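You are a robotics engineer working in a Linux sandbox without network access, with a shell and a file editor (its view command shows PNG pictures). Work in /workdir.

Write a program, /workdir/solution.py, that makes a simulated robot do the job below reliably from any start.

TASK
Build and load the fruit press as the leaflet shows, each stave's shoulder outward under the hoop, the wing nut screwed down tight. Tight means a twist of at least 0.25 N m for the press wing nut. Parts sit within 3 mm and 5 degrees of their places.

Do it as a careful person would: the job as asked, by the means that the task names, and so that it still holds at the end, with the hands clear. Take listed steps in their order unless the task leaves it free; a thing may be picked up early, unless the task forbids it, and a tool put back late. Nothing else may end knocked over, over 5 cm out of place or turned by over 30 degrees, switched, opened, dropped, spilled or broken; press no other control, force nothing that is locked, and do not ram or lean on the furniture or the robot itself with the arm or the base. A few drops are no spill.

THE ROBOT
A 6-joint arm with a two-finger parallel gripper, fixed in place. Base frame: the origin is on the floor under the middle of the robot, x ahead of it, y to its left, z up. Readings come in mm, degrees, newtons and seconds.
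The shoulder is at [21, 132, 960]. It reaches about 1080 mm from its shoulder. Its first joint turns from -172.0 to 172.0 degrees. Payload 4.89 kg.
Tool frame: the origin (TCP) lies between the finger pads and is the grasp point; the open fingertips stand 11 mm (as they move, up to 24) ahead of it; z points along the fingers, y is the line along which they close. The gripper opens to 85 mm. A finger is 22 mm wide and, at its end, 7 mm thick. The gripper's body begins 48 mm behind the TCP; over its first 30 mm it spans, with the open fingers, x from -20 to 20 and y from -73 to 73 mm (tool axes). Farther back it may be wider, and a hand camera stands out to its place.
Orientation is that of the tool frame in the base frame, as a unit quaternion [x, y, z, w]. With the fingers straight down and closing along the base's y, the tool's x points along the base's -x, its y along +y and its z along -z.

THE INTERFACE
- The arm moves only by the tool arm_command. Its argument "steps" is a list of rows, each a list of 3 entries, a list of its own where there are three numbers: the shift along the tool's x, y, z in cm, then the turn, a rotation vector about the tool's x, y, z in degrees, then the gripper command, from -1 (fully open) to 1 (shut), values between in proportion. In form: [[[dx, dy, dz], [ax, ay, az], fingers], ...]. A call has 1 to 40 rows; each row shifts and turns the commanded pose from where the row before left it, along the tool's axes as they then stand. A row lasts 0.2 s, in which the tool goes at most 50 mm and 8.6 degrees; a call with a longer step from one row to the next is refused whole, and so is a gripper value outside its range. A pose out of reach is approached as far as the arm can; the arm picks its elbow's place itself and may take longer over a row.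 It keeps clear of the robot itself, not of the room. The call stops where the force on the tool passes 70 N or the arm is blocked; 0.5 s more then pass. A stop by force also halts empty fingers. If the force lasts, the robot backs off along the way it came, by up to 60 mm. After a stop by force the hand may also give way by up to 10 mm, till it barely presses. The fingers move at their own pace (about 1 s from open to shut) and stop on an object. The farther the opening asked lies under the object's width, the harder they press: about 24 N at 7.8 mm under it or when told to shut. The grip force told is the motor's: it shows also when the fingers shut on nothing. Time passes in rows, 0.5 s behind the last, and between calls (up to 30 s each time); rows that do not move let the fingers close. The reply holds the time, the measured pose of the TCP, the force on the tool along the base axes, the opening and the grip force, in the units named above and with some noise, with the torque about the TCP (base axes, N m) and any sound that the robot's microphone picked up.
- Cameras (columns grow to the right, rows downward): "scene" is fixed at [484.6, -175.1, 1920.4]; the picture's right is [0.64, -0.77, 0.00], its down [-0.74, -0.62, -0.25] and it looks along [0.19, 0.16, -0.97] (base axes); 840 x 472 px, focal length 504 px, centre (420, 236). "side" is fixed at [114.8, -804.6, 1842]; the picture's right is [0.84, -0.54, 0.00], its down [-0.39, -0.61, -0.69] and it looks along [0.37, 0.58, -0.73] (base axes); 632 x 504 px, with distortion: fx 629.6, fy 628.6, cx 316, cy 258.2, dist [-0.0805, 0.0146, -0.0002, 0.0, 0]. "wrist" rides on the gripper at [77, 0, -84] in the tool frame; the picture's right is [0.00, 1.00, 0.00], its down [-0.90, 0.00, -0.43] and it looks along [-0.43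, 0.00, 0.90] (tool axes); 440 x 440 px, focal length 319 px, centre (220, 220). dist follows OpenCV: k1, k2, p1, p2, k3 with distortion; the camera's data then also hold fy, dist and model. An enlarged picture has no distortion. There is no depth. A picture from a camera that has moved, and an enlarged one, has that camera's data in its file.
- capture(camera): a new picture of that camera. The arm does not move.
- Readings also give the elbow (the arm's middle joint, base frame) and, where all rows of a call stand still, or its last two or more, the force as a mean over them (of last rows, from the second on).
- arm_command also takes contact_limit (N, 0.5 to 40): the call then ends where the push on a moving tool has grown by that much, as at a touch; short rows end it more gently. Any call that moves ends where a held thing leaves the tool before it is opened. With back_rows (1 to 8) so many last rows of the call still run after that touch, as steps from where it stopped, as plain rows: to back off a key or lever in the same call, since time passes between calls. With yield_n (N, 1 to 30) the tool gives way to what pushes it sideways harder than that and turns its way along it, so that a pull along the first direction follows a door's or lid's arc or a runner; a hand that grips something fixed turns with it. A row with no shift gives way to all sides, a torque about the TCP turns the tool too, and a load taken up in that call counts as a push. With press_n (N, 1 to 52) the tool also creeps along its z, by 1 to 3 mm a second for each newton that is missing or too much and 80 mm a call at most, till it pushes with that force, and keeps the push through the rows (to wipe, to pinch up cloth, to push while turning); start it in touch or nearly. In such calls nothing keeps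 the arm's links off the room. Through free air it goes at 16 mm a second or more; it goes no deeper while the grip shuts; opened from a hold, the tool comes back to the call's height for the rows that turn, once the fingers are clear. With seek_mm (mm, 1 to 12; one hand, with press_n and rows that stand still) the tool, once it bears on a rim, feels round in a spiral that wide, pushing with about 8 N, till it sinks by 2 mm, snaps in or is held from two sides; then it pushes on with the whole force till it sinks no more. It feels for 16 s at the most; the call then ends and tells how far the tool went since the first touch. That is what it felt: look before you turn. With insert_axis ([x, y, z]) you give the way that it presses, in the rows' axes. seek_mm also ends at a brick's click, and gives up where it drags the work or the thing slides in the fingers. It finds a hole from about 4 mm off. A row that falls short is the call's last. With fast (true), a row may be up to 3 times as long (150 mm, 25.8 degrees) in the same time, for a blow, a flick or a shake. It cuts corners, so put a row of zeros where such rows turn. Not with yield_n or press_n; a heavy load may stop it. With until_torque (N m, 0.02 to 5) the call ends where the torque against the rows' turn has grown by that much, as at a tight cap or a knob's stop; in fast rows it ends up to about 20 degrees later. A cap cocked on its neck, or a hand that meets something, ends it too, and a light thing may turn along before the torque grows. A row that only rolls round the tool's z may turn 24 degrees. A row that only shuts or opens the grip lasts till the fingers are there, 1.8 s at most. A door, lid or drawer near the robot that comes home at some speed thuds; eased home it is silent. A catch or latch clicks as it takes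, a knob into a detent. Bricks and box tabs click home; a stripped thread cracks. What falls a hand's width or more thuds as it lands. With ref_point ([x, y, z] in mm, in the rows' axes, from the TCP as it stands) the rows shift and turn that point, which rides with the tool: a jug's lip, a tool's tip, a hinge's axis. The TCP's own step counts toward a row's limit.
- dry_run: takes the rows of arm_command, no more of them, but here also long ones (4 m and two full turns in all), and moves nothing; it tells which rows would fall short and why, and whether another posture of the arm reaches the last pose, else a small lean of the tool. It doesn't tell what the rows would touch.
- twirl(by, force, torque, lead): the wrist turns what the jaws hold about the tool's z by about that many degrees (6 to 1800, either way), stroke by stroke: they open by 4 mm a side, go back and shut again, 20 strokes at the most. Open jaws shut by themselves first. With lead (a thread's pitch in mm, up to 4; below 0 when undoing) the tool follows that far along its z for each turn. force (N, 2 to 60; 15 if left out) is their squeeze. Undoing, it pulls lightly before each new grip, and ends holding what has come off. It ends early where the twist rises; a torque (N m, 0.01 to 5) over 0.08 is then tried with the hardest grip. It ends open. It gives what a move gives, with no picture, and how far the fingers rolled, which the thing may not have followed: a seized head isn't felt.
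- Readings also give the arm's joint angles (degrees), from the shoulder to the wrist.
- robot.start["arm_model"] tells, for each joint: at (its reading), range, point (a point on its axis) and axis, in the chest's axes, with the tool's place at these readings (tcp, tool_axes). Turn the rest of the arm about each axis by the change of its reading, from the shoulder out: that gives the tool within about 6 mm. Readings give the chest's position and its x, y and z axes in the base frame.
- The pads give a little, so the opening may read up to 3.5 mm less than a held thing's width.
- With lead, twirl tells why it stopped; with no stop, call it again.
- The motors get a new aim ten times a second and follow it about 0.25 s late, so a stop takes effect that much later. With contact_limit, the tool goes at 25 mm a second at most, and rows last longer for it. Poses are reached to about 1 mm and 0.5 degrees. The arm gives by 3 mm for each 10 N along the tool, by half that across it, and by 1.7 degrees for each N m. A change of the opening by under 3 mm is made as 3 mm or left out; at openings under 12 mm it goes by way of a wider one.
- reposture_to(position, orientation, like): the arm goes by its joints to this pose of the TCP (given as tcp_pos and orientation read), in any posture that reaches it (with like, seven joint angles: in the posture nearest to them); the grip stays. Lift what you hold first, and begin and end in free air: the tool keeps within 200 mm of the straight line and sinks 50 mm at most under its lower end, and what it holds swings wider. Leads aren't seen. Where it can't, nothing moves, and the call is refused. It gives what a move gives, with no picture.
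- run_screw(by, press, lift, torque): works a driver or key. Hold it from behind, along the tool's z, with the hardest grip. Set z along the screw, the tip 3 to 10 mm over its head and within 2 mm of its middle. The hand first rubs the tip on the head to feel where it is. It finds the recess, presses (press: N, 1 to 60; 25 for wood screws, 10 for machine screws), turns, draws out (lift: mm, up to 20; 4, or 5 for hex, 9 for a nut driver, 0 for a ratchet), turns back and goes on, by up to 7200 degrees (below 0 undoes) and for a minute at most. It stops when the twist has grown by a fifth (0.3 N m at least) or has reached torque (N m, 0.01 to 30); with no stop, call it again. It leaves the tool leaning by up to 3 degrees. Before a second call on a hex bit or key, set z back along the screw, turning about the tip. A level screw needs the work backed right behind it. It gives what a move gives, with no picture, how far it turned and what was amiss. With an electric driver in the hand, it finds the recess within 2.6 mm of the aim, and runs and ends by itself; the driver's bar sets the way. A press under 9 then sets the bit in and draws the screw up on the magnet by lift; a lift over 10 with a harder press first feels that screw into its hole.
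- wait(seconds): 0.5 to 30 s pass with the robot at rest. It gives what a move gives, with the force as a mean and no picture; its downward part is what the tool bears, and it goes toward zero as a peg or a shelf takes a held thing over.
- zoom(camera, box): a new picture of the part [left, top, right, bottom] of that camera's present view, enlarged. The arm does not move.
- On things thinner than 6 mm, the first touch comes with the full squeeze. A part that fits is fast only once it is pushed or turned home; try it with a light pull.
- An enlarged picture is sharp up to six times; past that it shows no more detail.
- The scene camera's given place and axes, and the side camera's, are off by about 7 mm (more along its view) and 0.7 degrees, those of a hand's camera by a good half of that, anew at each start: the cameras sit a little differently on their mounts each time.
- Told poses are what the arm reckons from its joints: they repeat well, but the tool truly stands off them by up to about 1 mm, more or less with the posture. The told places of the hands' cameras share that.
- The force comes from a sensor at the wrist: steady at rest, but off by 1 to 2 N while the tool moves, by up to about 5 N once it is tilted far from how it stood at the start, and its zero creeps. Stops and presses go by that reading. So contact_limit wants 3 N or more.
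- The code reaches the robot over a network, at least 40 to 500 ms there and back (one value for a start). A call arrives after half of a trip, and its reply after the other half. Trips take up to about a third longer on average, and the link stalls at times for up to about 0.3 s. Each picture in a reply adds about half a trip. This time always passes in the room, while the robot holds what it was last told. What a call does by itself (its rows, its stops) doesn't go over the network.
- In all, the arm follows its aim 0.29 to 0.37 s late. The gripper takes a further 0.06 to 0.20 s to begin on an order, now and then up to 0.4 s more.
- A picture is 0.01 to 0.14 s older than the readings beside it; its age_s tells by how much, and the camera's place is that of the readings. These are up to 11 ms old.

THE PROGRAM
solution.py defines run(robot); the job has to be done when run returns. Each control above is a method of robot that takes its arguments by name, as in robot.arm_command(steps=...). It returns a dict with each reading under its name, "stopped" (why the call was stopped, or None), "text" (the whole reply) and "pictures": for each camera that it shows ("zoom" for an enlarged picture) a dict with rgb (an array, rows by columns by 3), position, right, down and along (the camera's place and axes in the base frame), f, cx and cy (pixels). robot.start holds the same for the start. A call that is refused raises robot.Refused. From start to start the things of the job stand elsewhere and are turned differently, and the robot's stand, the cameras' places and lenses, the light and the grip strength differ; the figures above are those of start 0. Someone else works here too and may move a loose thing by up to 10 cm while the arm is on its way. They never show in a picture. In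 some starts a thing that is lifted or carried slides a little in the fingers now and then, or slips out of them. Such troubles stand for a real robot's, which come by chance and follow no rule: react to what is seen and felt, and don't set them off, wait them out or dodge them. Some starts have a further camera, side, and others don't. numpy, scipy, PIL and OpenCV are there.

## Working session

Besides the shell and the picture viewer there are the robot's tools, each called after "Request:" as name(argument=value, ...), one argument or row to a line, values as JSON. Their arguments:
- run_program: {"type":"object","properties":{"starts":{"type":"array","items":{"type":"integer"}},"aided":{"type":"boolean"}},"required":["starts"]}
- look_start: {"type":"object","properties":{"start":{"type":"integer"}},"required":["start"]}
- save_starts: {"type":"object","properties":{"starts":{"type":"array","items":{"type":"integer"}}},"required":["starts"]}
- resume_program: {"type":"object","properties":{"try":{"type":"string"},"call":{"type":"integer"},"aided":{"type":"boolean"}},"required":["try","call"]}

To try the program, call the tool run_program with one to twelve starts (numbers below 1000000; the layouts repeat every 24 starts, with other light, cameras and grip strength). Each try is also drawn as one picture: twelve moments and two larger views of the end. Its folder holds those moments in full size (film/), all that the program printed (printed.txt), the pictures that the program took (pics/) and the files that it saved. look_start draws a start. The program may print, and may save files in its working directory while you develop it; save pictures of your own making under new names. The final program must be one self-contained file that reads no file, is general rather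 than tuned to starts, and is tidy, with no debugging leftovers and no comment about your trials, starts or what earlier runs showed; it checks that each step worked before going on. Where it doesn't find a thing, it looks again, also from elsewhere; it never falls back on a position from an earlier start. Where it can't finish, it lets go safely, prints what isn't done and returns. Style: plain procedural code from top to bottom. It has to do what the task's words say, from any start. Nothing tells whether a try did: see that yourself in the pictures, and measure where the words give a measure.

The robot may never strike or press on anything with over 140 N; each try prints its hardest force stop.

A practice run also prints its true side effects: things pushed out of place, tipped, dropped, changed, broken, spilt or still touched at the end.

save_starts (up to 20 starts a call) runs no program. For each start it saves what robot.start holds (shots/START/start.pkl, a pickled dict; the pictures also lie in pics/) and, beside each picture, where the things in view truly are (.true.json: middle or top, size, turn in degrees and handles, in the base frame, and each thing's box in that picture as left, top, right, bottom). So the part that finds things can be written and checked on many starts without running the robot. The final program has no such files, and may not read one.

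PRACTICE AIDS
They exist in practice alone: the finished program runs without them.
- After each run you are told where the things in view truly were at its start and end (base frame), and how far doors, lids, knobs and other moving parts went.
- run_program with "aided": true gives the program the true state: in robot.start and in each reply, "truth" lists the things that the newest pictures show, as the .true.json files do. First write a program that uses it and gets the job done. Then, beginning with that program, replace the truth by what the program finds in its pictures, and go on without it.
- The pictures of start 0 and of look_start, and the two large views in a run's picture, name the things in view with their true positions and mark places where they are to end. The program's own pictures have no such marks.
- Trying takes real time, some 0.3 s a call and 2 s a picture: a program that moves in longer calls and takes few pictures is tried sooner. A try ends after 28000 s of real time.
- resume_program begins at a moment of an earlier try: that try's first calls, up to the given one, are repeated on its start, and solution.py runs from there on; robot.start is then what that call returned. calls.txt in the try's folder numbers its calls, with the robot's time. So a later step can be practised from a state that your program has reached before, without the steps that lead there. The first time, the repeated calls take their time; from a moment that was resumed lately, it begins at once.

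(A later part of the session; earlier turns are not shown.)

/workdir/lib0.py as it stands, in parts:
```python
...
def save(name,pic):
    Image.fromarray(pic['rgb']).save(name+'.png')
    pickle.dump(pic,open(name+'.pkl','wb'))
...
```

```bash
cd /workdir; cat dev/tl.py; ls runs | grep '^080'; for r in runs/080_*; do echo "== $r"; python dev/tl.py $(basename $r) 2>&1 | tail -12; done
```

```text
# timeline of a run without a log: groups of pictures
import sys,glob,json,os,numpy as np
d='/workdir/runs/'+sys.argv[1]
C=[l.split() for l in open(d+'/calls.txt')]
out=[];k=0
for c in C:
    if c[3]=='arm_command': k+=1
    else: out.append((str(k) if k>1 else '')+(c[3][0].upper())+('(%s)'%c[0] if k>2 else '')); k=0
print(' '.join(out))
080_start138
080_start139
080_start140
080_start141
080_start142
080_start143
080_start144
080_start147
080_start150
080_start153
080_start156
080_start158
== runs/080_start138
2C C C Z Z Z Z Z Z Z Z C C C C C C C C C C C C C C C C C 3C(61) 3Z(65) 5Z(71) Z C C C 3C(83) 2Z 5C(92) C C 3C(100) 3Z(104) 5Z(110) Z C C C 3C(122) 2Z 5Z(131) Z C C C 3C(143) 2Z 5Z(152) Z C C C 3C(164) 2Z 5C(173) C C 3C(181) 2Z 5C(190) C C 3C(198) 2Z 5C(207) C C 3C(215) 2Z 5C(224) C C 3C(232) 2Z 5C(241) C C 3C(249) 2Z 5C(258) C C 3C(266) 2Z 5C(275) C C 3C(283) 2Z 5C(292) C C C C 3C(304) 2Z 5C(313) C C 3C(321) 2Z 5C(330) C C 3C(338) 2Z 6Z(348) Z Z Z C C C 6C(367) C C C C 3C(379) 3Z(383) 6Z(390) Z C C C 3C(402) 2Z 5Z(411) Z C C C 3C(423) 2Z 5Z(432) Z C C C 3C(444) 2Z 5Z(453) Z C C C 3C(465) 2Z 5Z(474) Z C C C 3C(486) 2Z
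== runs/080_start139
Traceback (most recent call last):
  File "/workdir/dev/tl.py", line 4, in <module>
    C=[l.split() for l in open(d+'/calls.txt')]
                          ~~~~^^^^^^^^^^^^^^^^
FileNotFoundError: [Errno 2] No such file or directory: '/workdir/runs/080_start139/calls.txt'
== runs/080_start140
Traceback (most recent call last):
  File "/workdir/dev/tl.py", line 4, in <module>
    C=[l.split() for l in open(d+'/calls.txt')]
                          ~~~~^^^^^^^^^^^^^^^^
FileNotFoundError: [Errno 2] No such file or directory: '/workdir/runs/080_start140/calls.txt'
== runs/080_start141
2C C C Z Z Z Z Z Z Z Z C C C C C C C C C C C C C C C 3C(57) 2Z 5Z(66) Z C C C 3C(78) 2Z 5Z(87) Z C C C 3C(99) 2Z 5Z(108) Z C C C 3C(120) 3Z(124) 5Z(130) Z Z Z Z Z C 3C(146) 3Z(150) 5C(156) C C 3C(164) 3Z(168) 5Z(174) Z C C C 3C(186) 2Z 5C(195) C C 3C(203) 2Z 5C(212) C C 3C(220) 2Z 5C(229) C C 3C(237) 2Z 5C(246) C C 3C(254) 2Z 5C(263) C C 3C(271) 2Z 5C(280) C C 3C(288) 2Z 5C(297) C C 3C(305) 2Z 5C(314) C C 3C(322) 2Z 5C(331) C C 3C(339) 2Z 5C(348) C C 3C(356) 3Z(360) 5Z(366) Z Z Z C C C 3C(382) 2Z 6Z(392) Z C C C 3C(404) 2Z 5Z(413) Z C C C 3C(425) 2Z 5Z(434) Z C C C C C 3C(450) 2Z 5Z(459) Z C C C 3C(471) 3Z(475) 5Z(481) Z C C C 3C(493) 2Z
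== runs/080_start142
Traceback (most recent call last):
  File "/workdir/dev/tl.py", line 4, in <module>
    C=[l.split() for l in open(d+'/calls.txt')]
                          ~~~~^^^^^^^^^^^^^^^^
FileNotFoundError: [Errno 2] No such file or directory: '/workdir/runs/080_start142/calls.txt'
== runs/080_start143
Traceback (most recent call last):
  File "/workdir/dev/tl.py", line 4, in <module>
    C=[l.split() for l in open(d+'/calls.txt')]
                          ~~~~^^^^^^^^^^^^^^^^
FileNotFoundError: [Errno 2] No such file or directory: '/workdir/runs/080_start143/calls.txt'
== runs/080_start144
2C C C Z Z Z Z Z Z Z Z C C C C C C C C C C C C C C C 3C(57) 2Z 5Z(66) Z Z Z Z Z C 3C(82) 6Z(89) Z C C C 3C(101) 2Z 5Z(110) Z Z Z Z Z C 3C(126) 6Z(133) Z C C C 3C(145) 2Z 5Z(154) Z C C C 3C(166) 3Z(170) 5Z(176) Z C C C 3C(188) 2Z 5C(197) C C 3C(205) 2Z 5C(214) C C 3C(222) 2Z 5C(231) C C 3C(239) 2Z 5C(248) C C 3C(256) 2Z 5C(265) C C 3C(273) 2Z 3Z(280) 5C(286) C C C C 3C(298) 3Z(302) 5C(308) C C 3C(316) 2Z 5C(325) C C C C 3C(337) 3C(341) C C 3C(349) 2Z 5C(358) C C 3C(366) 3Z(370) 5C(376) C 6Z(385) 5C(391) C C 3C(399) 3Z(403) 5Z(409) Z Z Z C C C 3C(425) 2Z 6Z(435) Z C C C 3C(447) 2Z 5Z(456) Z C C C C C C C 3C(476) 2Z 5Z(485) Z C C C 3C(497) 2Z 5Z(506) Z C C C 3C(518) 2Z 5Z(527) Z C C C 3C(539) 2Z
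== runs/080_start147
Traceback (most recent call last):
  File "/workdir/dev/tl.py", line 4, in <module>
    C=[l.split() for l in open(d+'/calls.txt')]
                          ~~~~^^^^^^^^^^^^^^^^
FileNotFoundError: [Errno 2] No such file or directory: '/workdir/runs/080_start147/calls.txt'
== runs/080_start150
2C C C Z Z Z Z Z Z Z Z C C C C C C C C C C C C C C C 3C(57) 2Z 5Z(66) Z C C C 3C(78) 2Z 5Z(87) Z C C C 6C(102) C C 3C(110) 2Z 5Z(119) Z C C C 3C(131) 2Z 5Z(140) Z C C C 3C(152) 2Z 5C(161) C C 3C(169) 2Z 5C(178) C C 3C(186) 2Z 5C(195) C C 3C(203) 2Z 5C(212) C C 3C(220) 2Z 5C(229) C C 3C(237) 3Z(241) 5C(247) C C 3C(255) 2Z 5C(264) C C 3C(272) 2Z 5C(281) C C 3C(289) 2Z 5C(298) C C 3C(306) 2Z 5C(315) C C 3C(323) 3Z(327) 5Z(333) Z Z Z C C C 3C(349) 2Z 6Z(359) Z C C C 3C(371) 2Z 5Z(380) Z C C C 3C(392) 2Z 5Z(401) Z C C C 3C(413) 2Z 5Z(422) Z C C C 3C(434) 3Z(438) 5Z(444) Z C C C 3C(456) 2Z
== runs/080_start153
2C C C Z Z Z Z Z Z Z Z C C C C C C C C C C C C C C C 3C(57) 2Z 5Z(66) Z C C C 3C(78) 2Z 5Z(87) Z C C C 3C(99) 3Z(103) 5Z(109) Z C C C 3C(121) 3Z(125) 5Z(131) Z C C C 3C(143) 2Z 5C(152) C C 3C(160) 2Z 5C(169) C C 3C(177) 2Z 5C(186) C C 3C(194) 2Z 5C(203) C C 3C(211) 2Z 5C(220) C C 3C(228) 2Z 5C(237) C C 3C(245) 2Z 5C(254) C C 3C(262) 2Z 5C(271) C C 3C(279) 3Z(283) 5C(289) C C 3C(297) 2Z 6Z(307) Z Z Z C C C 3C(323) 2Z 6Z(333) Z C C C 3C(345) 2Z 5Z(354) Z C C C 3C(366) 2Z 5Z(375) Z C C C 3C(387) 2Z 5Z(396) Z C C C 3C(408) 3Z(412) 5Z(418) Z C C C 3C(430) 2Z
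== runs/080_start156
2C C C Z Z Z Z Z Z Z Z C C C C C C C C C C C C C C C 3C(57) 3Z(61) 5Z(67) Z C C C 3C(79) 2Z 5Z(88) Z C C C 3C(100) 2Z 5Z(109) Z Z Z Z Z 2C 3C(126) 6Z(133) Z C C C 3C(145) 3Z(149) 5Z(155) Z C C C 3C(167) 5C(173) C C Z Z Z Z C C C 3C(195) 2Z 6C(205) C C C C C C 3C(221) 2Z 5C(230) C C 3C(238) 2Z 5C(247) C C 3C(255) 3Z(259) 5C(265) C C 3C(273) 2Z 5C(282) C C 3C(290) 3Z(294) 5C(300) C C 3C(308) 3Z(312) 5C(318) C C 3C(326) 2Z 5C(335) C C 3C(343) 3Z(347) 5C(353) C C C C 3C(365) 3Z(369) 5C(375) C C C 2C 3C(388) 2Z 5C(397) C C 3C(405) 3Z(409) 5Z(415) Z Z Z C C C 3C(431) 2Z 6Z(441) Z C C C 3C(453) 2Z 5Z(462) Z C C C 3C(474) 2Z 5Z(483) Z C C C 3C(495) 2Z 5Z(504) Z C C C 3C(516) 3Z(520) 5Z(526) Z C C C 3C(538) 2Z
== runs/080_start158
2C C C Z Z Z Z Z Z Z Z C C C C C C C C C C C C C C C 3C(57) 2Z 5Z(66) Z C C C 3C(78) 2Z 5Z(87) Z C C C 3C(99) 2Z 5Z(108) Z C C C 3C(120) 3Z(124) 5Z(130) Z C C C 3C(142) 2Z 5C(151) C C 3C(159) 2Z 5C(168) C C 3C(176) 2Z 5C(185) C C 3C(193) 2Z 5C(202) C C 3C(210) 2Z 5C(219) C C 3C(227) 2Z 5C(236) C C 3C(244) 2Z 5C(253) C C 3C(261) 3Z(265) 5C(271) C C 3C(279) 2Z 5C(288) C C 3C(296) 2Z 5Z(305) Z Z Z C C C 3C(321) 2Z 6Z(331) Z C C C 3C(343) 2Z 5Z(352) Z C C C 3C(364) 2Z 5Z(373) Z C C C 3C(385) 2Z 5Z(394) Z C C C 3C(406) 3Z(410) 5Z(416) Z C C C 3C(428) 2Z
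```

```bash
cd /workdir; cat > dev/ends.py <<'EOF'
import sys,glob
from PIL import Image, ImageDraw
runs=[r for p in sys.argv[1:] for r in sorted(glob.glob('/workdir/runs/%s*'%p)) if glob.glob(r+'/film.png')]
W=4; S=400
m=Image.new('RGB',(W*S,((len(runs)+W-1)//W)*S))
for i,r in enumerate(runs):
    im=Image.open(r+'/film.png').convert('RGB').crop((760,600,1160,1000))
    ImageDraw.Draw(im).text((5,5),r.split('/')[-1],fill=(255,255,0))
    m.paste(im,((i%W)*S,(i//W)*S))
m.save('/workdir/m_ends.png'); print(m.size, Image.open(runs[0]+'/film.png').size)
EOF
python dev/ends.py 080
```

```text
(1600, 800) (1280, 1000)
```

View /workdir/m_ends.png

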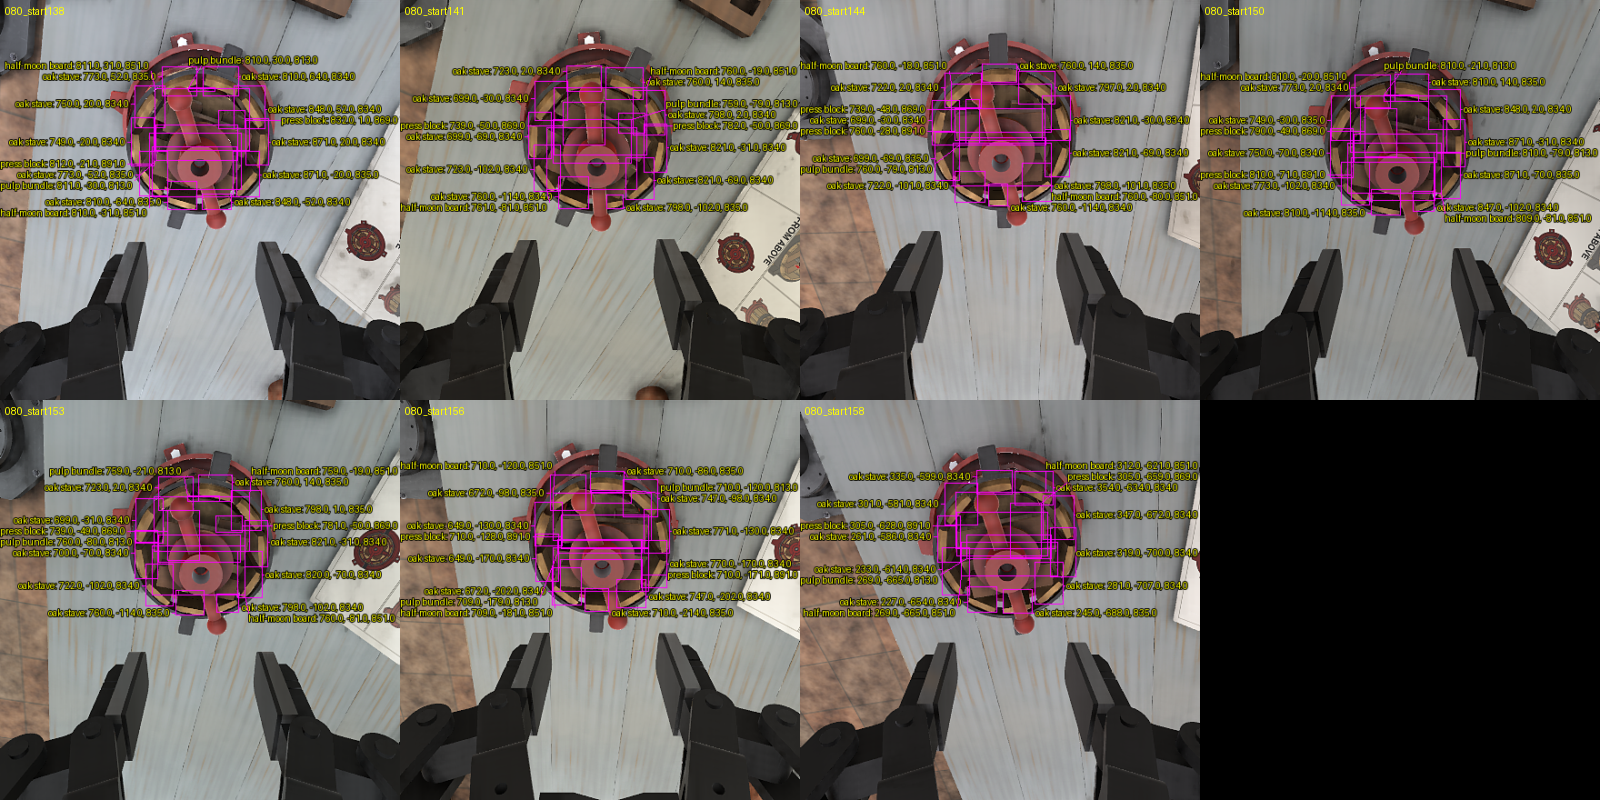

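```bash
cd /workdir; ls -la runs/080_start139 runs/080_start147; cat dev/pm.py
```

```text
runs/080_start139:
total 124
drwxr-xr-x   4 agent agent   4096 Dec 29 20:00 .
drwxr-xr-x 183 agent agent   4096 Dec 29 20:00 ..
drwxr-xr-x   2 agent agent   4096 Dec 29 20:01 .link
drwxr-xr-x   2 agent agent   4096 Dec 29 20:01 pics
-rw-r--r--   1 agent agent      0 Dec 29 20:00 printed.txt
-rw-r--r--   1 agent agent 107159 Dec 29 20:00 solution.py

runs/080_start147:
total 124
drwxr-xr-x   4 agent agent   4096 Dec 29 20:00 .
drwxr-xr-x 183 agent agent   4096 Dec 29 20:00 ..
drwxr-xr-x   2 agent agent   4096 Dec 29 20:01 .link
drwxr-xr-x   2 agent agent   4096 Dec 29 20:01 pics
-rw-r--r--   1 agent agent      0 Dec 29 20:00 printed.txt
-rw-r--r--   1 agent agent 107159 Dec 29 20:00 solution.py
# montage of a run's pictures by call number
import sys,glob,cv2,json,numpy as np,os
d='/workdir/runs/'+sys.argv[1]; ims=[]
C=[l.split() for l in open(d+'/calls.txt')]
P=[int(c[0]) for c in C if c[3] in('capture','zoom')]
F=[f for f in sorted(glob.glob(d+'/pics/*.png'),key=lambda f:int(os.path.basename(f).split('_')[0])) if not os.path.basename(f).startswith('000')]
print(len(P),len(F))
W=int(os.environ.get('W',8)); S=int(os.environ.get('S',240))
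for a in sys.argv[2:]:
    lo,_,hi=a.partition('-'); lo=int(lo); hi=int(hi or lo)
    for n,f in zip(P,F):
        if lo<=n<=hi:
            im=cv2.resize(cv2.imread(f),(S,S)); p=json.load(open(f[:-3]+'json'))['position']
            cv2.putText(im,'%d %d,%d,%d'%(n,*p),(3,16),0,.55,(0,0,255),2); ims.append(im)
while len(ims)%W: ims.append(np.zeros((S,S,3),np.uint8))
cv2.imwrite('/workdir/m1.png',np.vstack([np.hstack(ims[i:i+W]) for i in range(0,len(ims),W)]))
```

```bash
cd /workdir; S=266 W=6 python dev/pm.py 080_start144 273-302 337-391; cp m1.png m_144.png; S=266 W=6 python dev/pm.py 080_start156 160-221 375-388; cp m1.png m_156.png
```

```text
182 182
182 182
```

Request:
run_program(
  starts=[163,164,166,167,169,173,176],
  aided=false,
)

```text
start 163: the program ran to its end; ended at 1550 s after 580 calls; force stops 0; side effects: none; picture: runs/081_start163/film.png
truly, at the start (base frame, mm): oak stave middle [635.0, 165.0, 792.0], turned 167.0 degrees; oak stave middle [715.0, 38.0, 792.0], turned 80.0 degrees; oak stave middle [506.0, 96.0, 792.0], turned 58.0 degrees; oak stave middle [663.0, 39.0, 792.0], turned 32.0 degrees; oak stave middle [824.0, 134.0, 792.0], turned 78.0 degrees; oak stave middle [830.0, 191.0, 792.0], turned 26.0 degrees; oak stave middle [571.0, 37.0, 755.0], turned -150.0 degrees; oak stave middle [771.0, -18.0, 792.0], turned 88.0 degrees; oak stave middle [619.0, 106.0, 792.0], turned 57.0 degrees; oak stave middle [479.0, 154.0, 792.0], turned 104.0 degrees; pulp bundle middle [509.0, 1.0, 771.0], turned -11.0 degrees; half-moon board middle [534.0, 198.0, 747.0], turned 179.0 degrees; pulp bundle middle [849.0, 49.0, 771.0], turned 2.0 degrees; half-moon board middle [733.0, 436.0, 747.0], turned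 -179.0 degrees; press block middle [834.0, -181.0, 751.0], turned 125.0 degrees; press block middle [661.0, -303.0, 751.0], turned -54.0 degrees
truly, at the end (base frame, mm): oak stave middle [660.0, -36.0, 834.0], turned 90.0 degrees; oak stave middle [721.0, -120.0, 834.0], turned -18.0 degrees; oak stave middle [660.0, -164.0, 834.0], turned -90.0 degrees; oak stave middle [721.0, -80.0, 835.0], turned 18.0 degrees; oak stave middle [622.0, -48.0, 834.0], turned 126.0 degrees; oak stave middle [599.0, -120.0, 835.0], turned -162.0 degrees; oak stave middle [622.0, -152.0, 834.0], turned -126.0 degrees; oak stave middle [698.0, -48.0, 834.0], turned 54.0 degrees; oak stave middle [698.0, -151.0, 834.0], turned -54.0 degrees; oak stave middle [599.0, -81.0, 835.0], turned 162.0 degrees; pulp bundle middle [660.0, -70.0, 813.0], turned 90.0 degrees; half-moon board middle [661.0, -69.0, 851.0], turned 91.0 degrees; pulp bundle middle [660.0, -130.0, 813.0], turned -90.0 degrees; half-moon board middle [661.0, -131.0, 851.0], turned -90.0 degrees; press block middle [682.0, -100.0, 869.0], turned 90.0 degrees; press block middle [639.0, -100.0, 869.0], turned -90.0 degrees
The press is built and loaded, and its nut is tight.

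start 164: the program ran to its end; ended at 1407 s after 537 calls; force stops 0; side effects: none; picture: runs/081_start164/film.png
truly, at the start (base frame, mm): oak stave middle [688.0, 179.0, 792.0], turned -29.0 degrees; oak stave middle [726.0, 116.0, 792.0], turned -6.0 degrees; oak stave middle [708.0, 448.0, 792.0], turned 42.0 degrees; oak stave middle [880.0, 87.0, 792.0], turned -117.0 degrees; oak stave middle [518.0, 248.0, 792.0], turned 45.0 degrees; oak stave middle [688.0, 338.0, 792.0], turned 86.0 degrees; oak stave middle [569.0, 403.0, 792.0], turned -173.0 degrees; oak stave middle [554.0, 302.0, 792.0], turned 149.0 degrees; oak stave middle [780.0, 106.0, 792.0], turned -21.0 degrees; oak stave middle [772.0, -94.0, 792.0], turned 59.0 degrees; pulp bundle middle [597.0, 174.0, 771.0], turned -67.0 degrees; half-moon board middle [559.0, 64.0, 747.0], turned 170.0 degrees; pulp bundle middle [624.0, 300.0, 771.0], turned 173.0 degrees; half-moon board middle [900.0, 367.0, 747.0], turned -170.0 degrees; press block middle [632.0, -249.0, 751.0], turned 33.0 degrees; press block middle [773.0, -435.0, 751.0], turned -163.0 degrees
truly, at the end (base frame, mm): oak stave middle [748.0, 52.0, 834.0], turned 54.0 degrees; oak stave middle [748.0, -52.0, 834.0], turned -54.0 degrees; oak stave middle [673.0, -52.0, 834.0], turned -126.0 degrees; oak stave middle [710.0, -64.0, 834.0], turned -90.0 degrees; oak stave middle [710.0, 64.0, 834.0], turned 90.0 degrees; oak stave middle [672.0, 52.0, 835.0], turned 126.0 degrees; oak stave middle [649.0, -19.0, 835.0], turned -162.0 degrees; oak stave middle [649.0, 20.0, 834.0], turned 162.0 degrees; oak stave middle [771.0, 20.0, 834.0], turned 18.0 degrees; oak stave middle [770.0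, -20.0, 834.0], turned -18.0 degrees; pulp bundle middle [710.0, -30.0, 813.0], turned -90.0 degrees; half-moon board middle [711.0, 31.0, 851.0], turned 90.0 degrees; pulp bundle middle [711.0, 30.0, 813.0], turned 89.0 degrees; half-moon board middle [709.0, -31.0, 851.0], turned -90.0 degrees; press block middle [689.0, 0.0, 869.0], turned 90.0 degrees; press block middle [711.0, -21.0, 891.0], turned -180.0 degrees
The press is built and loaded, and its nut is tight.

start 166: the program ran to its end; ended at 2382 s after 900 calls; force stops 0; side effects: none; picture: runs/081_start166/film.png
truly, at the start (base frame, mm): oak stave middle [850.0, 18.0, 792.0], turned -125.0 degrees; oak stave middle [975.0, 319.0, 792.0], turned 6.0 degrees; oak stave middle [661.0, -18.0, 792.0], turned -98.0 degrees; oak stave middle [946.0, 34.0, 792.0], turned -170.0 degrees; oak stave middle [803.0, 27.0, 792.0], turned -18.0 degrees; oak stave middle [802.0, 357.0, 792.0], turned -71.0 degrees; oak stave middle [983.0, 142.0, 792.0], turned 151.0 degrees; oak stave middle [1007.0, -157.0, 747.0], turned 128.0 degrees; oak stave middle [624.0, 42.0, 792.0], turned -81.0 degrees; oak stave middle [972.0, -89.0, 755.0], turned 77.0 degrees; pulp bundle middle [721.0, 59.0, 771.0], turned 97.0 degrees; half-moon board middle [704.0, 145.0, 747.0], turned -99.0 degrees; pulp bundle middle [889.0, 430.0, 771.0], turned 140.0 degrees; half-moon board middle [680.0, 233.0, 747.0], turned -114.0 degrees; press block middle [742.0, -359.0, 751.0], turned -26.0 degrees; press block middle [797.0, -242.0, 751.0], turned 62.0 degrees
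truly, at the end (base frame, mm): oak stave middle [848.0, -48.0, 834.0], turned 54.0 degrees; oak stave middle [871.0, -120.0, 834.0], turned -18.0 degrees; oak stave middle [749.0, -120.0, 835.0], turned -162.0 degrees; oak stave middle [749.0, -81.0, 834.0], turned 162.0 degrees; oak stave middle [810.0, -36.0, 835.0], turned 90.0 degrees; oak stave middle [810.0, -164.0, 834.0], turned -90.0 degrees; oak stave middle [772.0, -48.0, 834.0], turned 126.0 degrees; oak stave middle [871.0, -80.0, 835.0], turned 18.0 degrees; oak stave middle [773.0, -152.0, 834.0], turned -125.0 degrees; oak stave middle [848.0, -151.0, 834.0], turned -54.0 degrees; pulp bundle middle [810.0, -70.0, 813.0], turned 91.0 degrees; half-moon board middle [811.0, -131.0, 851.0], turned -90.0 degrees; pulp bundle middle [811.0, -129.0, 813.0], turned -92.0 degrees; half-moon board middle [810.0, -69.0, 851.0], turned 91.0 degrees; press block middle [810.0, -120.0, 891.0], turned 0.0 degrees; press block middle [789.0, -100.0, 869.0], turned 90.0 degrees
The press is built and loaded, and its nut is tight.

start 167: the program ran to its end; ended at 1466 s after 576 calls; force stops 0; side effects: none; picture: runs/081_start167/film.png
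truly, at the start (base frame, mm): oak stave middle [574.0, 517.0, 792.0], turned -127.0 degrees; oak stave middle [166.0, 485.0, 792.0], turned 99.0 degrees; oak stave middle [180.0, 734.0, 792.0], turned -166.0 degrees; oak stave middle [261.0, 580.0, 792.0], turned 146.0 degrees; oak stave middle [628.0, 464.0, 792.0], turned -58.0 degrees; oak stave middle [409.0, 814.0, 792.0], turned -104.0 degrees; oak stave middle [239.0, 527.0, 792.0], turned 78.0 degrees; oak stave middle [432.0, 738.0, 792.0], turned 53.0 degrees; oak stave middle [488.0, 711.0, 792.0], turned 38.0 degrees; oak stave middle [621.0, 390.0, 792.0], turned 89.0 degrees; pulp bundle middle [386.0, 418.0, 771.0], turned -52.0 degrees; half-moon board middle [247.0, 390.0, 747.0], turned 54.0 degrees; pulp bundle middle [98.0, 624.0, 771.0], turned 141.0 degrees; half-moon board middle [143.0, 561.0, 747.0], turned -44.0 degrees; press block middle [349.0, 268.0, 751.0], turned -75.0 degrees; press block middle [615.0, 76.0, 751.0], turned 178.0 degrees
truly, at the end (base frame, mm): oak stave middle [492.0, 424.0, 834.0], turned 99.0 degrees; oak stave middle [439.0, 371.0, 834.0], turned 171.0 degrees; oak stave middle [512.0, 298.0, 835.0], turned -81.0 degrees; oak stave middle [456.0, 406.0, 834.0], turned 135.0 degrees; oak stave middle [532.0, 418.0, 834.0], turned 63.0 degrees; oak stave middle [473.0, 304.0, 834.0], turned -117.0 degrees; oak stave middle [566.0, 351.0, 834.0], turned -9.0 degrees; oak stave middle [445.0, 332.0, 834.0], turned -153.0 degrees; oak stave middle [548.0, 316.0, 835.0], turned -45.0 degrees; oak stave middle [559.0, 390.0, 834.0], turned 27.0 degrees; pulp bundle middle [482.0, 382.0, 813.0], turned 138.0 degrees; half-moon board middle [481.0, 383.0, 851.0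], turned 135.0 degrees; pulp bundle middle [523.0, 342.0, 813.0], turned -47.0 degrees; half-moon board middle [524.0, 338.0, 851.0], turned -46.0 degrees; press block middle [488.0, 345.0, 869.0], turned -45.0 degrees; press block middle [517.0, 345.0, 891.0], turned -135.0 degrees
The press is built and loaded, and its nut is tight.

start 169: the program ran to its end; ended at 1457 s after 539 calls; force stops 0; side effects: none; picture: runs/081_start169/film.png
truly, at the start (base frame, mm): oak stave middle [817.0, -10.0, 792.0], turned -136.0 degrees; oak stave middle [923.0, 59.0, 792.0], turned -95.0 degrees; oak stave middle [979.0, 330.0, 792.0], turned 150.0 degrees; oak stave middle [659.0, 287.0, 792.0], turned 94.0 degrees; oak stave middle [968.0, 219.0, 792.0], turned -82.0 degrees; oak stave middle [727.0, 392.0, 792.0], turned 19.0 degrees; oak stave middle [685.0, 3.0, 792.0], turned 37.0 degrees; oak stave middle [671.0, 111.0, 792.0], turned 40.0 degrees; oak stave middle [758.0, 70.0, 792.0], turned 7.0 degrees; oak stave middle [840.0, -212.0, 792.0], turned -49.0 degrees; pulp bundle middle [613.0, -2.0, 771.0], turned 156.0 degrees; half-moon board middle [651.0, 225.0, 747.0], turned 71.0 degrees; pulp bundle middle [628.0, -168.0, 771.0], turned 175.0 degrees; half-moon board middle [645.0, 379.0, 747.0], turned 160.0 degrees; press block middle [921.0, -200.0, 751.0], turned 161.0 degrees; press block middle [671.0, -639.0, 751.0], turned -99.0 degrees
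truly, at the end (base frame, mm): oak stave middle [760.0, -36.0, 834.0], turned 90.0 degrees; oak stave middle [722.0, -48.0, 835.0], turned 126.0 degrees; oak stave middle [722.0, -151.0, 834.0], turned -126.0 degrees; oak stave middle [699.0, -120.0, 834.0], turned -162.0 degrees; oak stave middle [699.0, -80.0, 834.0], turned 162.0 degrees; oak stave middle [760.0, -164.0, 835.0], turned -90.0 degrees; oak stave middle [797.0, -49.0, 835.0], turned 54.0 degrees; oak stave middle [797.0, -152.0, 834.0], turned -54.0 degrees; oak stave middle [821.0, -120.0, 834.0], turned -18.0 degrees; oak stave middle [820.0, -80.0, 834.0], turned 18.0 degrees; pulp bundle middle [759.0, -69.0, 813.0], turned 89.0 degrees; half-moon board middle [760.0, -68.0, 851.0], turned 90.0 degrees; pulp bundle middle [759.0, -129.0, 813.0], turned -91.0 degrees; half-moon board middle [759.0, -130.0, 851.0], turned -89.0 degrees; press block middle [760.0, -78.0, 891.0], turned -180.0 degrees; press block middle [759.0, -120.0, 891.0], turned 0.0 degrees
The press is built and loaded, and its nut is tight.

start 173: the program ran to its end; ended at 2204 s after 724 calls; force stops 0; side effects: none; picture: runs/081_start173/film.png
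truly, at the start (base frame, mm): oak stave middle [799.0, -69.0, 792.0], turned -88.0 degrees; oak stave middle [607.0, -4.0, 798.0], turned -149.0 degrees; oak stave middle [779.0, -16.0, 792.0], turned 80.0 degrees; oak stave middle [626.0, 252.0, 792.0], turned 0.0 degrees; oak stave middle [473.0, 127.0, 792.0], turned 109.0 degrees; oak stave middle [587.0, 108.0, 792.0], turned -142.0 degrees; oak stave middle [748.0, 392.0, 792.0], turned -55.0 degrees; oak stave middle [617.0, 193.0, 792.0], turned -116.0 degrees; oak stave middle [657.0, 411.0, 792.0], turned 64.0 degrees; oak stave middle [638.0, 66.0, 792.0], turned 138.0 degrees; pulp bundle middle [512.0, -12.0, 771.0], turned 156.0 degrees; half-moon board middle [860.0, 322.0, 747.0], turned 139.0 degrees; pulp bundle middle [509.0, 251.0, 771.0], turned 111.0 degrees; half-moon board middle [522.0, 404.0, 747.0], turned -16.0 degrees; press block middle [684.0, -281.0, 751.0], turned 7.0 degrees; press block middle [778.0, -187.0, 751.0], turned -171.0 degrees
truly, at the end (base frame, mm): oak stave middle [599.0, -120.0, 834.0], turned -162.0 degrees; oak stave middle [599.0, -81.0, 834.0], turned 162.0 degrees; oak stave middle [660.0, -164.0, 834.0], turned -90.0 degrees; oak stave middle [720.0, -80.0, 835.0], turned 18.0 degrees; oak stave middle [697.0, -48.0, 834.0], turned 54.0 degrees; oak stave middle [660.0, -35.0, 835.0], turned 90.0 degrees; oak stave middle [721.0, -120.0, 834.0], turned -18.0 degrees; oak stave middle [622.0, -152.0, 835.0], turned -126.0 degrees; oak stave middle [697.0, -152.0, 834.0], turned -54.0 degrees; oak stave middle [622.0, -48.0, 834.0], turned 126.0 degrees; pulp bundle middle [661.0, -71.0, 813.0], turned 88.0 degrees; half-moon board middle [661.0,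 -69.0, 851.0], turned 89.0 degrees; pulp bundle middle [660.0, -129.0, 813.0], turned -91.0 degrees; half-moon board middle [660.0, -131.0, 851.0], turned -91.0 degrees; press block middle [638.0, -99.0, 869.0], turned 90.0 degrees; press block middle [681.0, -101.0, 869.0], turned -90.0 degrees
The press is built and loaded, and its nut is tight.

start 176: the program ran to its end; ended at 1543 s after 519 calls; force stops 0; side effects: none; picture: runs/081_start176/film.png
truly, at the start (base frame, mm): oak stave middle [606.0, 322.0, 792.0], turned 74.0 degrees; oak stave middle [591.0, 142.0, 792.0], turned 156.0 degrees; oak stave middle [838.0, 28.0, 792.0], turned 179.0 degrees; oak stave middle [609.0, 59.0, 792.0], turned -22.0 degrees; oak stave middle [951.0, -82.0, 792.0], turned 116.0 degrees; oak stave middle [1013.0, 248.0, 792.0], turned 17.0 degrees; oak stave middle [608.0, 259.0, 792.0], turned 78.0 degrees; oak stave middle [739.0, 37.0, 792.0], turned -12.0 degrees; oak stave middle [861.0, 368.0, 792.0], turned -151.0 degrees; oak stave middle [777.0, -254.0, 792.0], turned 33.0 degrees; pulp bundle middle [926.0, 17.0, 771.0], turned 173.0 degrees; half-moon board middle [945.0, 184.0, 747.0], turned 3.0 degrees; pulp bundle middle [699.0, 94.0, 771.0], turned -93.0 degrees; half-moon board middle [678.0, 356.0, 747.0], turned 163.0 degrees; press block middle [914.0, -146.0, 751.0], turned 166.0 degrees; press block middle [663.0, -360.0, 751.0], turned -32.0 degrees
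truly, at the end (base frame, mm): oak stave middle [798.0, -152.0, 834.0], turned -54.0 degrees; oak stave middle [699.0, -120.0, 834.0], turned -162.0 degrees; oak stave middle [723.0, -48.0, 834.0], turned 126.0 degrees; oak stave middle [699.0, -81.0, 834.0], turned 162.0 degrees; oak stave middle [821.0, -80.0, 834.0], turned 18.0 degrees; oak stave middle [760.0, -164.0, 834.0], turned -91.0 degrees; oak stave middle [821.0, -119.0, 834.0], turned -18.0 degrees; oak stave middle [760.0, -36.0, 835.0], turned 90.0 degrees; oak stave middle [723.0, -152.0, 834.0], turned -126.0 degrees; oak stave middle [798.0, -48.0, 834.0], turned 54.0 degrees; pulp bundle middle [761.0, -71.0, 813.0], turned 90.0 degrees; half-moon board middle [760.0, -70.0, 851.0], turned 90.0 degrees; pulp bundle middle [760.0, -130.0, 813.0], turned -90.0 degrees; half-moon board middle [760.0, -132.0, 851.0], turned -90.0 degrees; press block middle [760.0, -79.0, 891.0], turned 180.0 degrees; press block middle [739.0, -99.0, 869.0], turned -91.0 degrees
The press is built and loaded, and its nut is tight.
```

```bash
cd /workdir; python dev/ends.py 081; for r in runs/081_*; do echo "== $r"; python dev/tl.py $(basename $r) 2>&1 | tail -12; done
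```

```text
(1600, 800) (1280, 1000)
== runs/081_start163
2C C C Z Z Z Z Z Z Z Z C C C C C C C C C C C C C C C 3C(57) 2Z 5Z(66) Z C C C 6C(81) C C C C 3C(93) 2Z 5Z(102) Z C C C 3C(114) 3Z(118) 5Z(124) Z C C C 3C(136) 3Z(140) 5Z(146) Z C C C 3C(158) 2Z 5C(167) C C 3C(175) 2Z 5C(184) C C 3C(192) 2Z 5C(201) C C C C C C 3C(217) 2Z 5C(226) C C 3C(234) 3Z(238) 5C(244) C C 3C(252) 2Z 5C(261) C C 3C(269) 3Z(273) 5C(279) C 2C 3C(288) 2Z 5C(297) C C 3C(305) 2Z 5C(314) C C C C 3C(326) 3Z(330) 5C(336) C C 3C(344) 3Z(348) 5Z(354) Z Z Z C C C 3C(370) 2Z 6Z(380) Z Z Z Z Z C 3C(396) 6Z(403) Z Z Z Z Z C C C 3C(423) 2Z 5Z(432) Z C C C 3C(444) 2Z 5Z(453) Z C C C 3C(465) 2Z 5Z(474) Z C C C 3C(486) 3Z(490) 5Z(496) Z C C C 3C(508) 2Z
== runs/081_start164
2C C C Z Z Z Z Z Z Z Z C C C C C C C C C C C C C C C 3C(57) 2Z 5Z(66) Z C C C 3C(78) 2Z 5Z(87) Z C C C 3C(99) 2Z 5Z(108) Z Z Z Z Z 2C 3C(125) 6Z(132) Z C C C 3C(144) 2Z 5Z(153) Z C C C 3C(165) 2Z 5C(174) C C 3C(182) 2Z 5C(191) C C 3C(199) 2Z 5C(208) C C 3C(216) 2Z 5C(225) C C 3C(233) 2Z 5C(242) C C 3C(250) 2Z 5C(259) C C 3C(267) 3Z(271) 5C(277) C C 3C(285) 2Z 5C(294) C C 3C(302) 2Z 5C(311) C C 3C(319) 3Z(323) 5Z(329) Z Z Z C C C 3C(345) 2Z 6Z(355) Z C C C 3C(367) 2Z 5Z(376) Z C C C 3C(388) 2Z 5Z(397) Z C C C 3C(409) 2Z 5Z(418) Z C C C 3C(430) 3Z(434) 5Z(440) Z C C C 3C(452) 2Z
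== runs/081_start166
2C C C Z Z Z Z Z Z Z Z C C C C C C C C C C C C C C C 3C(57) 2Z 5Z(66) Z C C C 3C(78) 3Z(82) 5Z(88) Z C C C 3C(100) 2Z 5Z(109) Z C C C 3C(121) 2Z 5Z(130) Z C C C 3C(142) 5C(148) C C Z Z Z Z 2C C C C C C C C C C C C C C C 3C(195) 2Z 5C(204) C C 3C(212) 2Z 5C(221) C C C C C C 3C(237) 3Z(241) 5C(247) C C 3C(255) 2Z 5C(264) C C 3C(272) 5C(278) C C C C C 3C(292) 3Z(296) 5C(302) C C C C C C C C 3C(322) 2Z 5C(331) C C 3C(339) 2Z 5C(348) C C C 2C 3C(361) 2Z 5C(370) C C 3C(378) 2Z 5C(387) C C C 7C(401) C C C C C C C 3C(419) 6C(426) C C C C C C 2C 3C(445) 2Z 5C(454) C C C C C C 3C(470) 2Z 5C(479) C C 3C(487) 2Z 5C(496) C C C 7C(510) C C C C C C C 3C(528) 3Z(532) 5C(538) C C C 2C 3C(551) 2Z 5C(560) C C 3C(568) 2Z 5C(577) C C C 2C 3C(590) 2Z 5C(599) C C C C 3C(611) 2Z 5C(620) C C 3C(628) 3Z(632) 5Z(638) Z Z Z C C C 3C(654) 2Z 5C(663) C C 3C(671) 3Z(675) 6Z(682) Z C C C 3C(694) 2Z 5Z(703) Z C C C 3C(715) 5C(721) C C C C C 3C(735) 5C(741) C C C C C 3C(755) 2Z 5Z(764) Z C C C 3C(776) 2Z 5Z(785) Z C C C 3C(797) 3Z(801) 5Z(807) Z C C C 3C(819) 3Z(823)
== runs/081_start167
2C C C Z Z Z Z Z Z Z Z C C C C C C C C C C C C C C C 3C(57) 4Z(62) 5Z(68) Z C C C 3C(80) 3Z(84) 5Z(90) Z C C C 3C(102) 2Z 5Z(111) Z C C C 3C(123) 2Z 5Z(132) Z C C C 3C(144) 2Z 5C(153) C C 3C(161) 2Z 5C(170) C C 3C(178) 3Z(182) 5C(188) C C 3C(196) 2Z 5C(205) C C 3C(213) 2Z 5C(222) C C 3C(230) 2Z 5C(239) C C 3C(247) 3Z(251) 5C(257) C C 3C(265) 2Z 3Z(272) 5C(278) C C 3C(286) 3Z(290) 5C(296) C C 3C(304) 3Z(308) 5Z(314) Z Z Z C C C 3C(330) 2Z 6Z(340) Z C C C 3C(352) 2Z 5Z(361) Z C C C 3C(373) 2Z 5Z(382) Z C C C 3C(394) 2Z 5Z(403) Z C C C 3C(415) 2Z 5Z(424) Z C C C 3C(436) 2Z 2Z 5Z(448) Z Z Z C C C 3C(464) 2Z
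== runs/081_start169
2C C C Z Z Z Z Z Z Z Z C C C C C C C C C C C C C C C 3C(57) 2Z 5Z(66) Z C C C 3C(78) 2Z 5Z(87) Z C C C 3C(99) 2Z 5Z(108) Z C C C 3C(120) 2Z 5C(129) C C 3C(137) 3Z(141) 5Z(147) Z C C C 3C(159) 2Z 5C(168) C C 3C(176) 2Z 5C(185) C C 3C(193) 2Z 5C(202) C C 3C(210) 2Z 5C(219) C C 3C(227) 2Z 5C(236) C C 3C(244) 2Z 5C(253) C C 3C(261) 2Z 5C(270) C C 3C(278) 3Z(282) 5C(288) C C 3C(296) 3Z(300) 5C(306) C C 3C(314) 3Z(318) 5Z(324) Z Z Z C C C 3C(340) 2Z 6Z(350) Z C C C C C 3C(366) 2Z 5Z(375) Z C C C C C 3C(391) 2Z 5Z(400) Z C C C 3C(412) 3Z(416) 5Z(422) Z C C C 3C(434) 2Z 5Z(443) Z C C C 3C(455) 2Z
== runs/081_start173
2C C C Z Z Z Z Z Z Z Z C C C C C C C C C C C C C C C 3C(57) 2Z 5Z(66) Z C C C 3C(78) 3Z(82) 5Z(88) Z C C C 3C(100) 2Z 5Z(109) Z C C C 3C(121) 5Z(127) 5Z(133) Z Z Z Z Z 2Z Z Z Z 2Z Z Z Z 2Z Z Z Z 2Z Z Z Z 2Z Z Z Z 2Z Z Z Z 2Z Z Z Z 2Z Z Z Z 2Z Z Z Z 2Z Z Z Z C 4C(240) 5Z(246) 5C(252) C C 3C(260) 5Z(266) 5Z(272) Z C C C 3C(284) 2Z 5C(293) C C 3C(301) 2Z 5C(310) C C 3C(318) 5C(324) C C Z Z Z Z C C C 3C(346) 2Z 5C(355) C C C C C C 3C(371) 2Z 5C(380) C C 3C(388) 2Z 5C(397) C C 3C(405) 2Z 5C(414) C C 3C(422) 2Z 5C(431) C C 3C(439) 2Z 5C(448) C C 3C(456) 3Z(460) 5C(466) C C C C 3C(478) 2Z 5C(487) C C 3C(495) 2Z 5Z(504) Z Z Z C C C 3C(520) 2Z 6Z(530) Z C C C 3C(542) 2Z 5Z(551) Z C C C 3C(563) 5C(569) C C C C C 3C(583) 2Z 5Z(592) Z C C C 3C(604) 2Z 5Z(613) Z 2C C C C C 3C(630) 3Z(634) 5Z(640) Z C C C 3C(652) 2Z
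== runs/081_start176
2C C C Z Z Z Z Z Z Z Z C C C C C C C C C C C C C C C 3C(57) 2Z 5Z(66) Z C C C 3C(78) 2Z 5Z(87) Z C C C 3C(99) 2Z 5Z(108) Z C C C 3C(120) 3Z(124) 5Z(130) Z C C C 3C(142) 2Z 5C(151) C C 3C(159) 2Z 5C(168) C C 3C(176) 2Z 5C(185) C C 3C(193) 2Z 5C(202) C C 3C(210) 2Z 5C(219) C C 3C(227) 2Z 5C(236) C C 3C(244) 2Z 5C(253) C C 3C(261) 3Z(265) 5C(271) C C 3C(279) 3Z(283) 5C(289) C C 3C(297) 3Z(301) 5Z(307) Z Z Z C C C 3C(323) 2Z 6Z(333) Z C C C C C 3C(349) 2Z 5Z(358) Z C C C 3C(370) 2Z 5Z(379) Z C C C 3C(391) 2Z 5Z(400) Z C C C 3C(412) 2Z 5Z(421) Z C C C 3C(433) 3Z(437)
```

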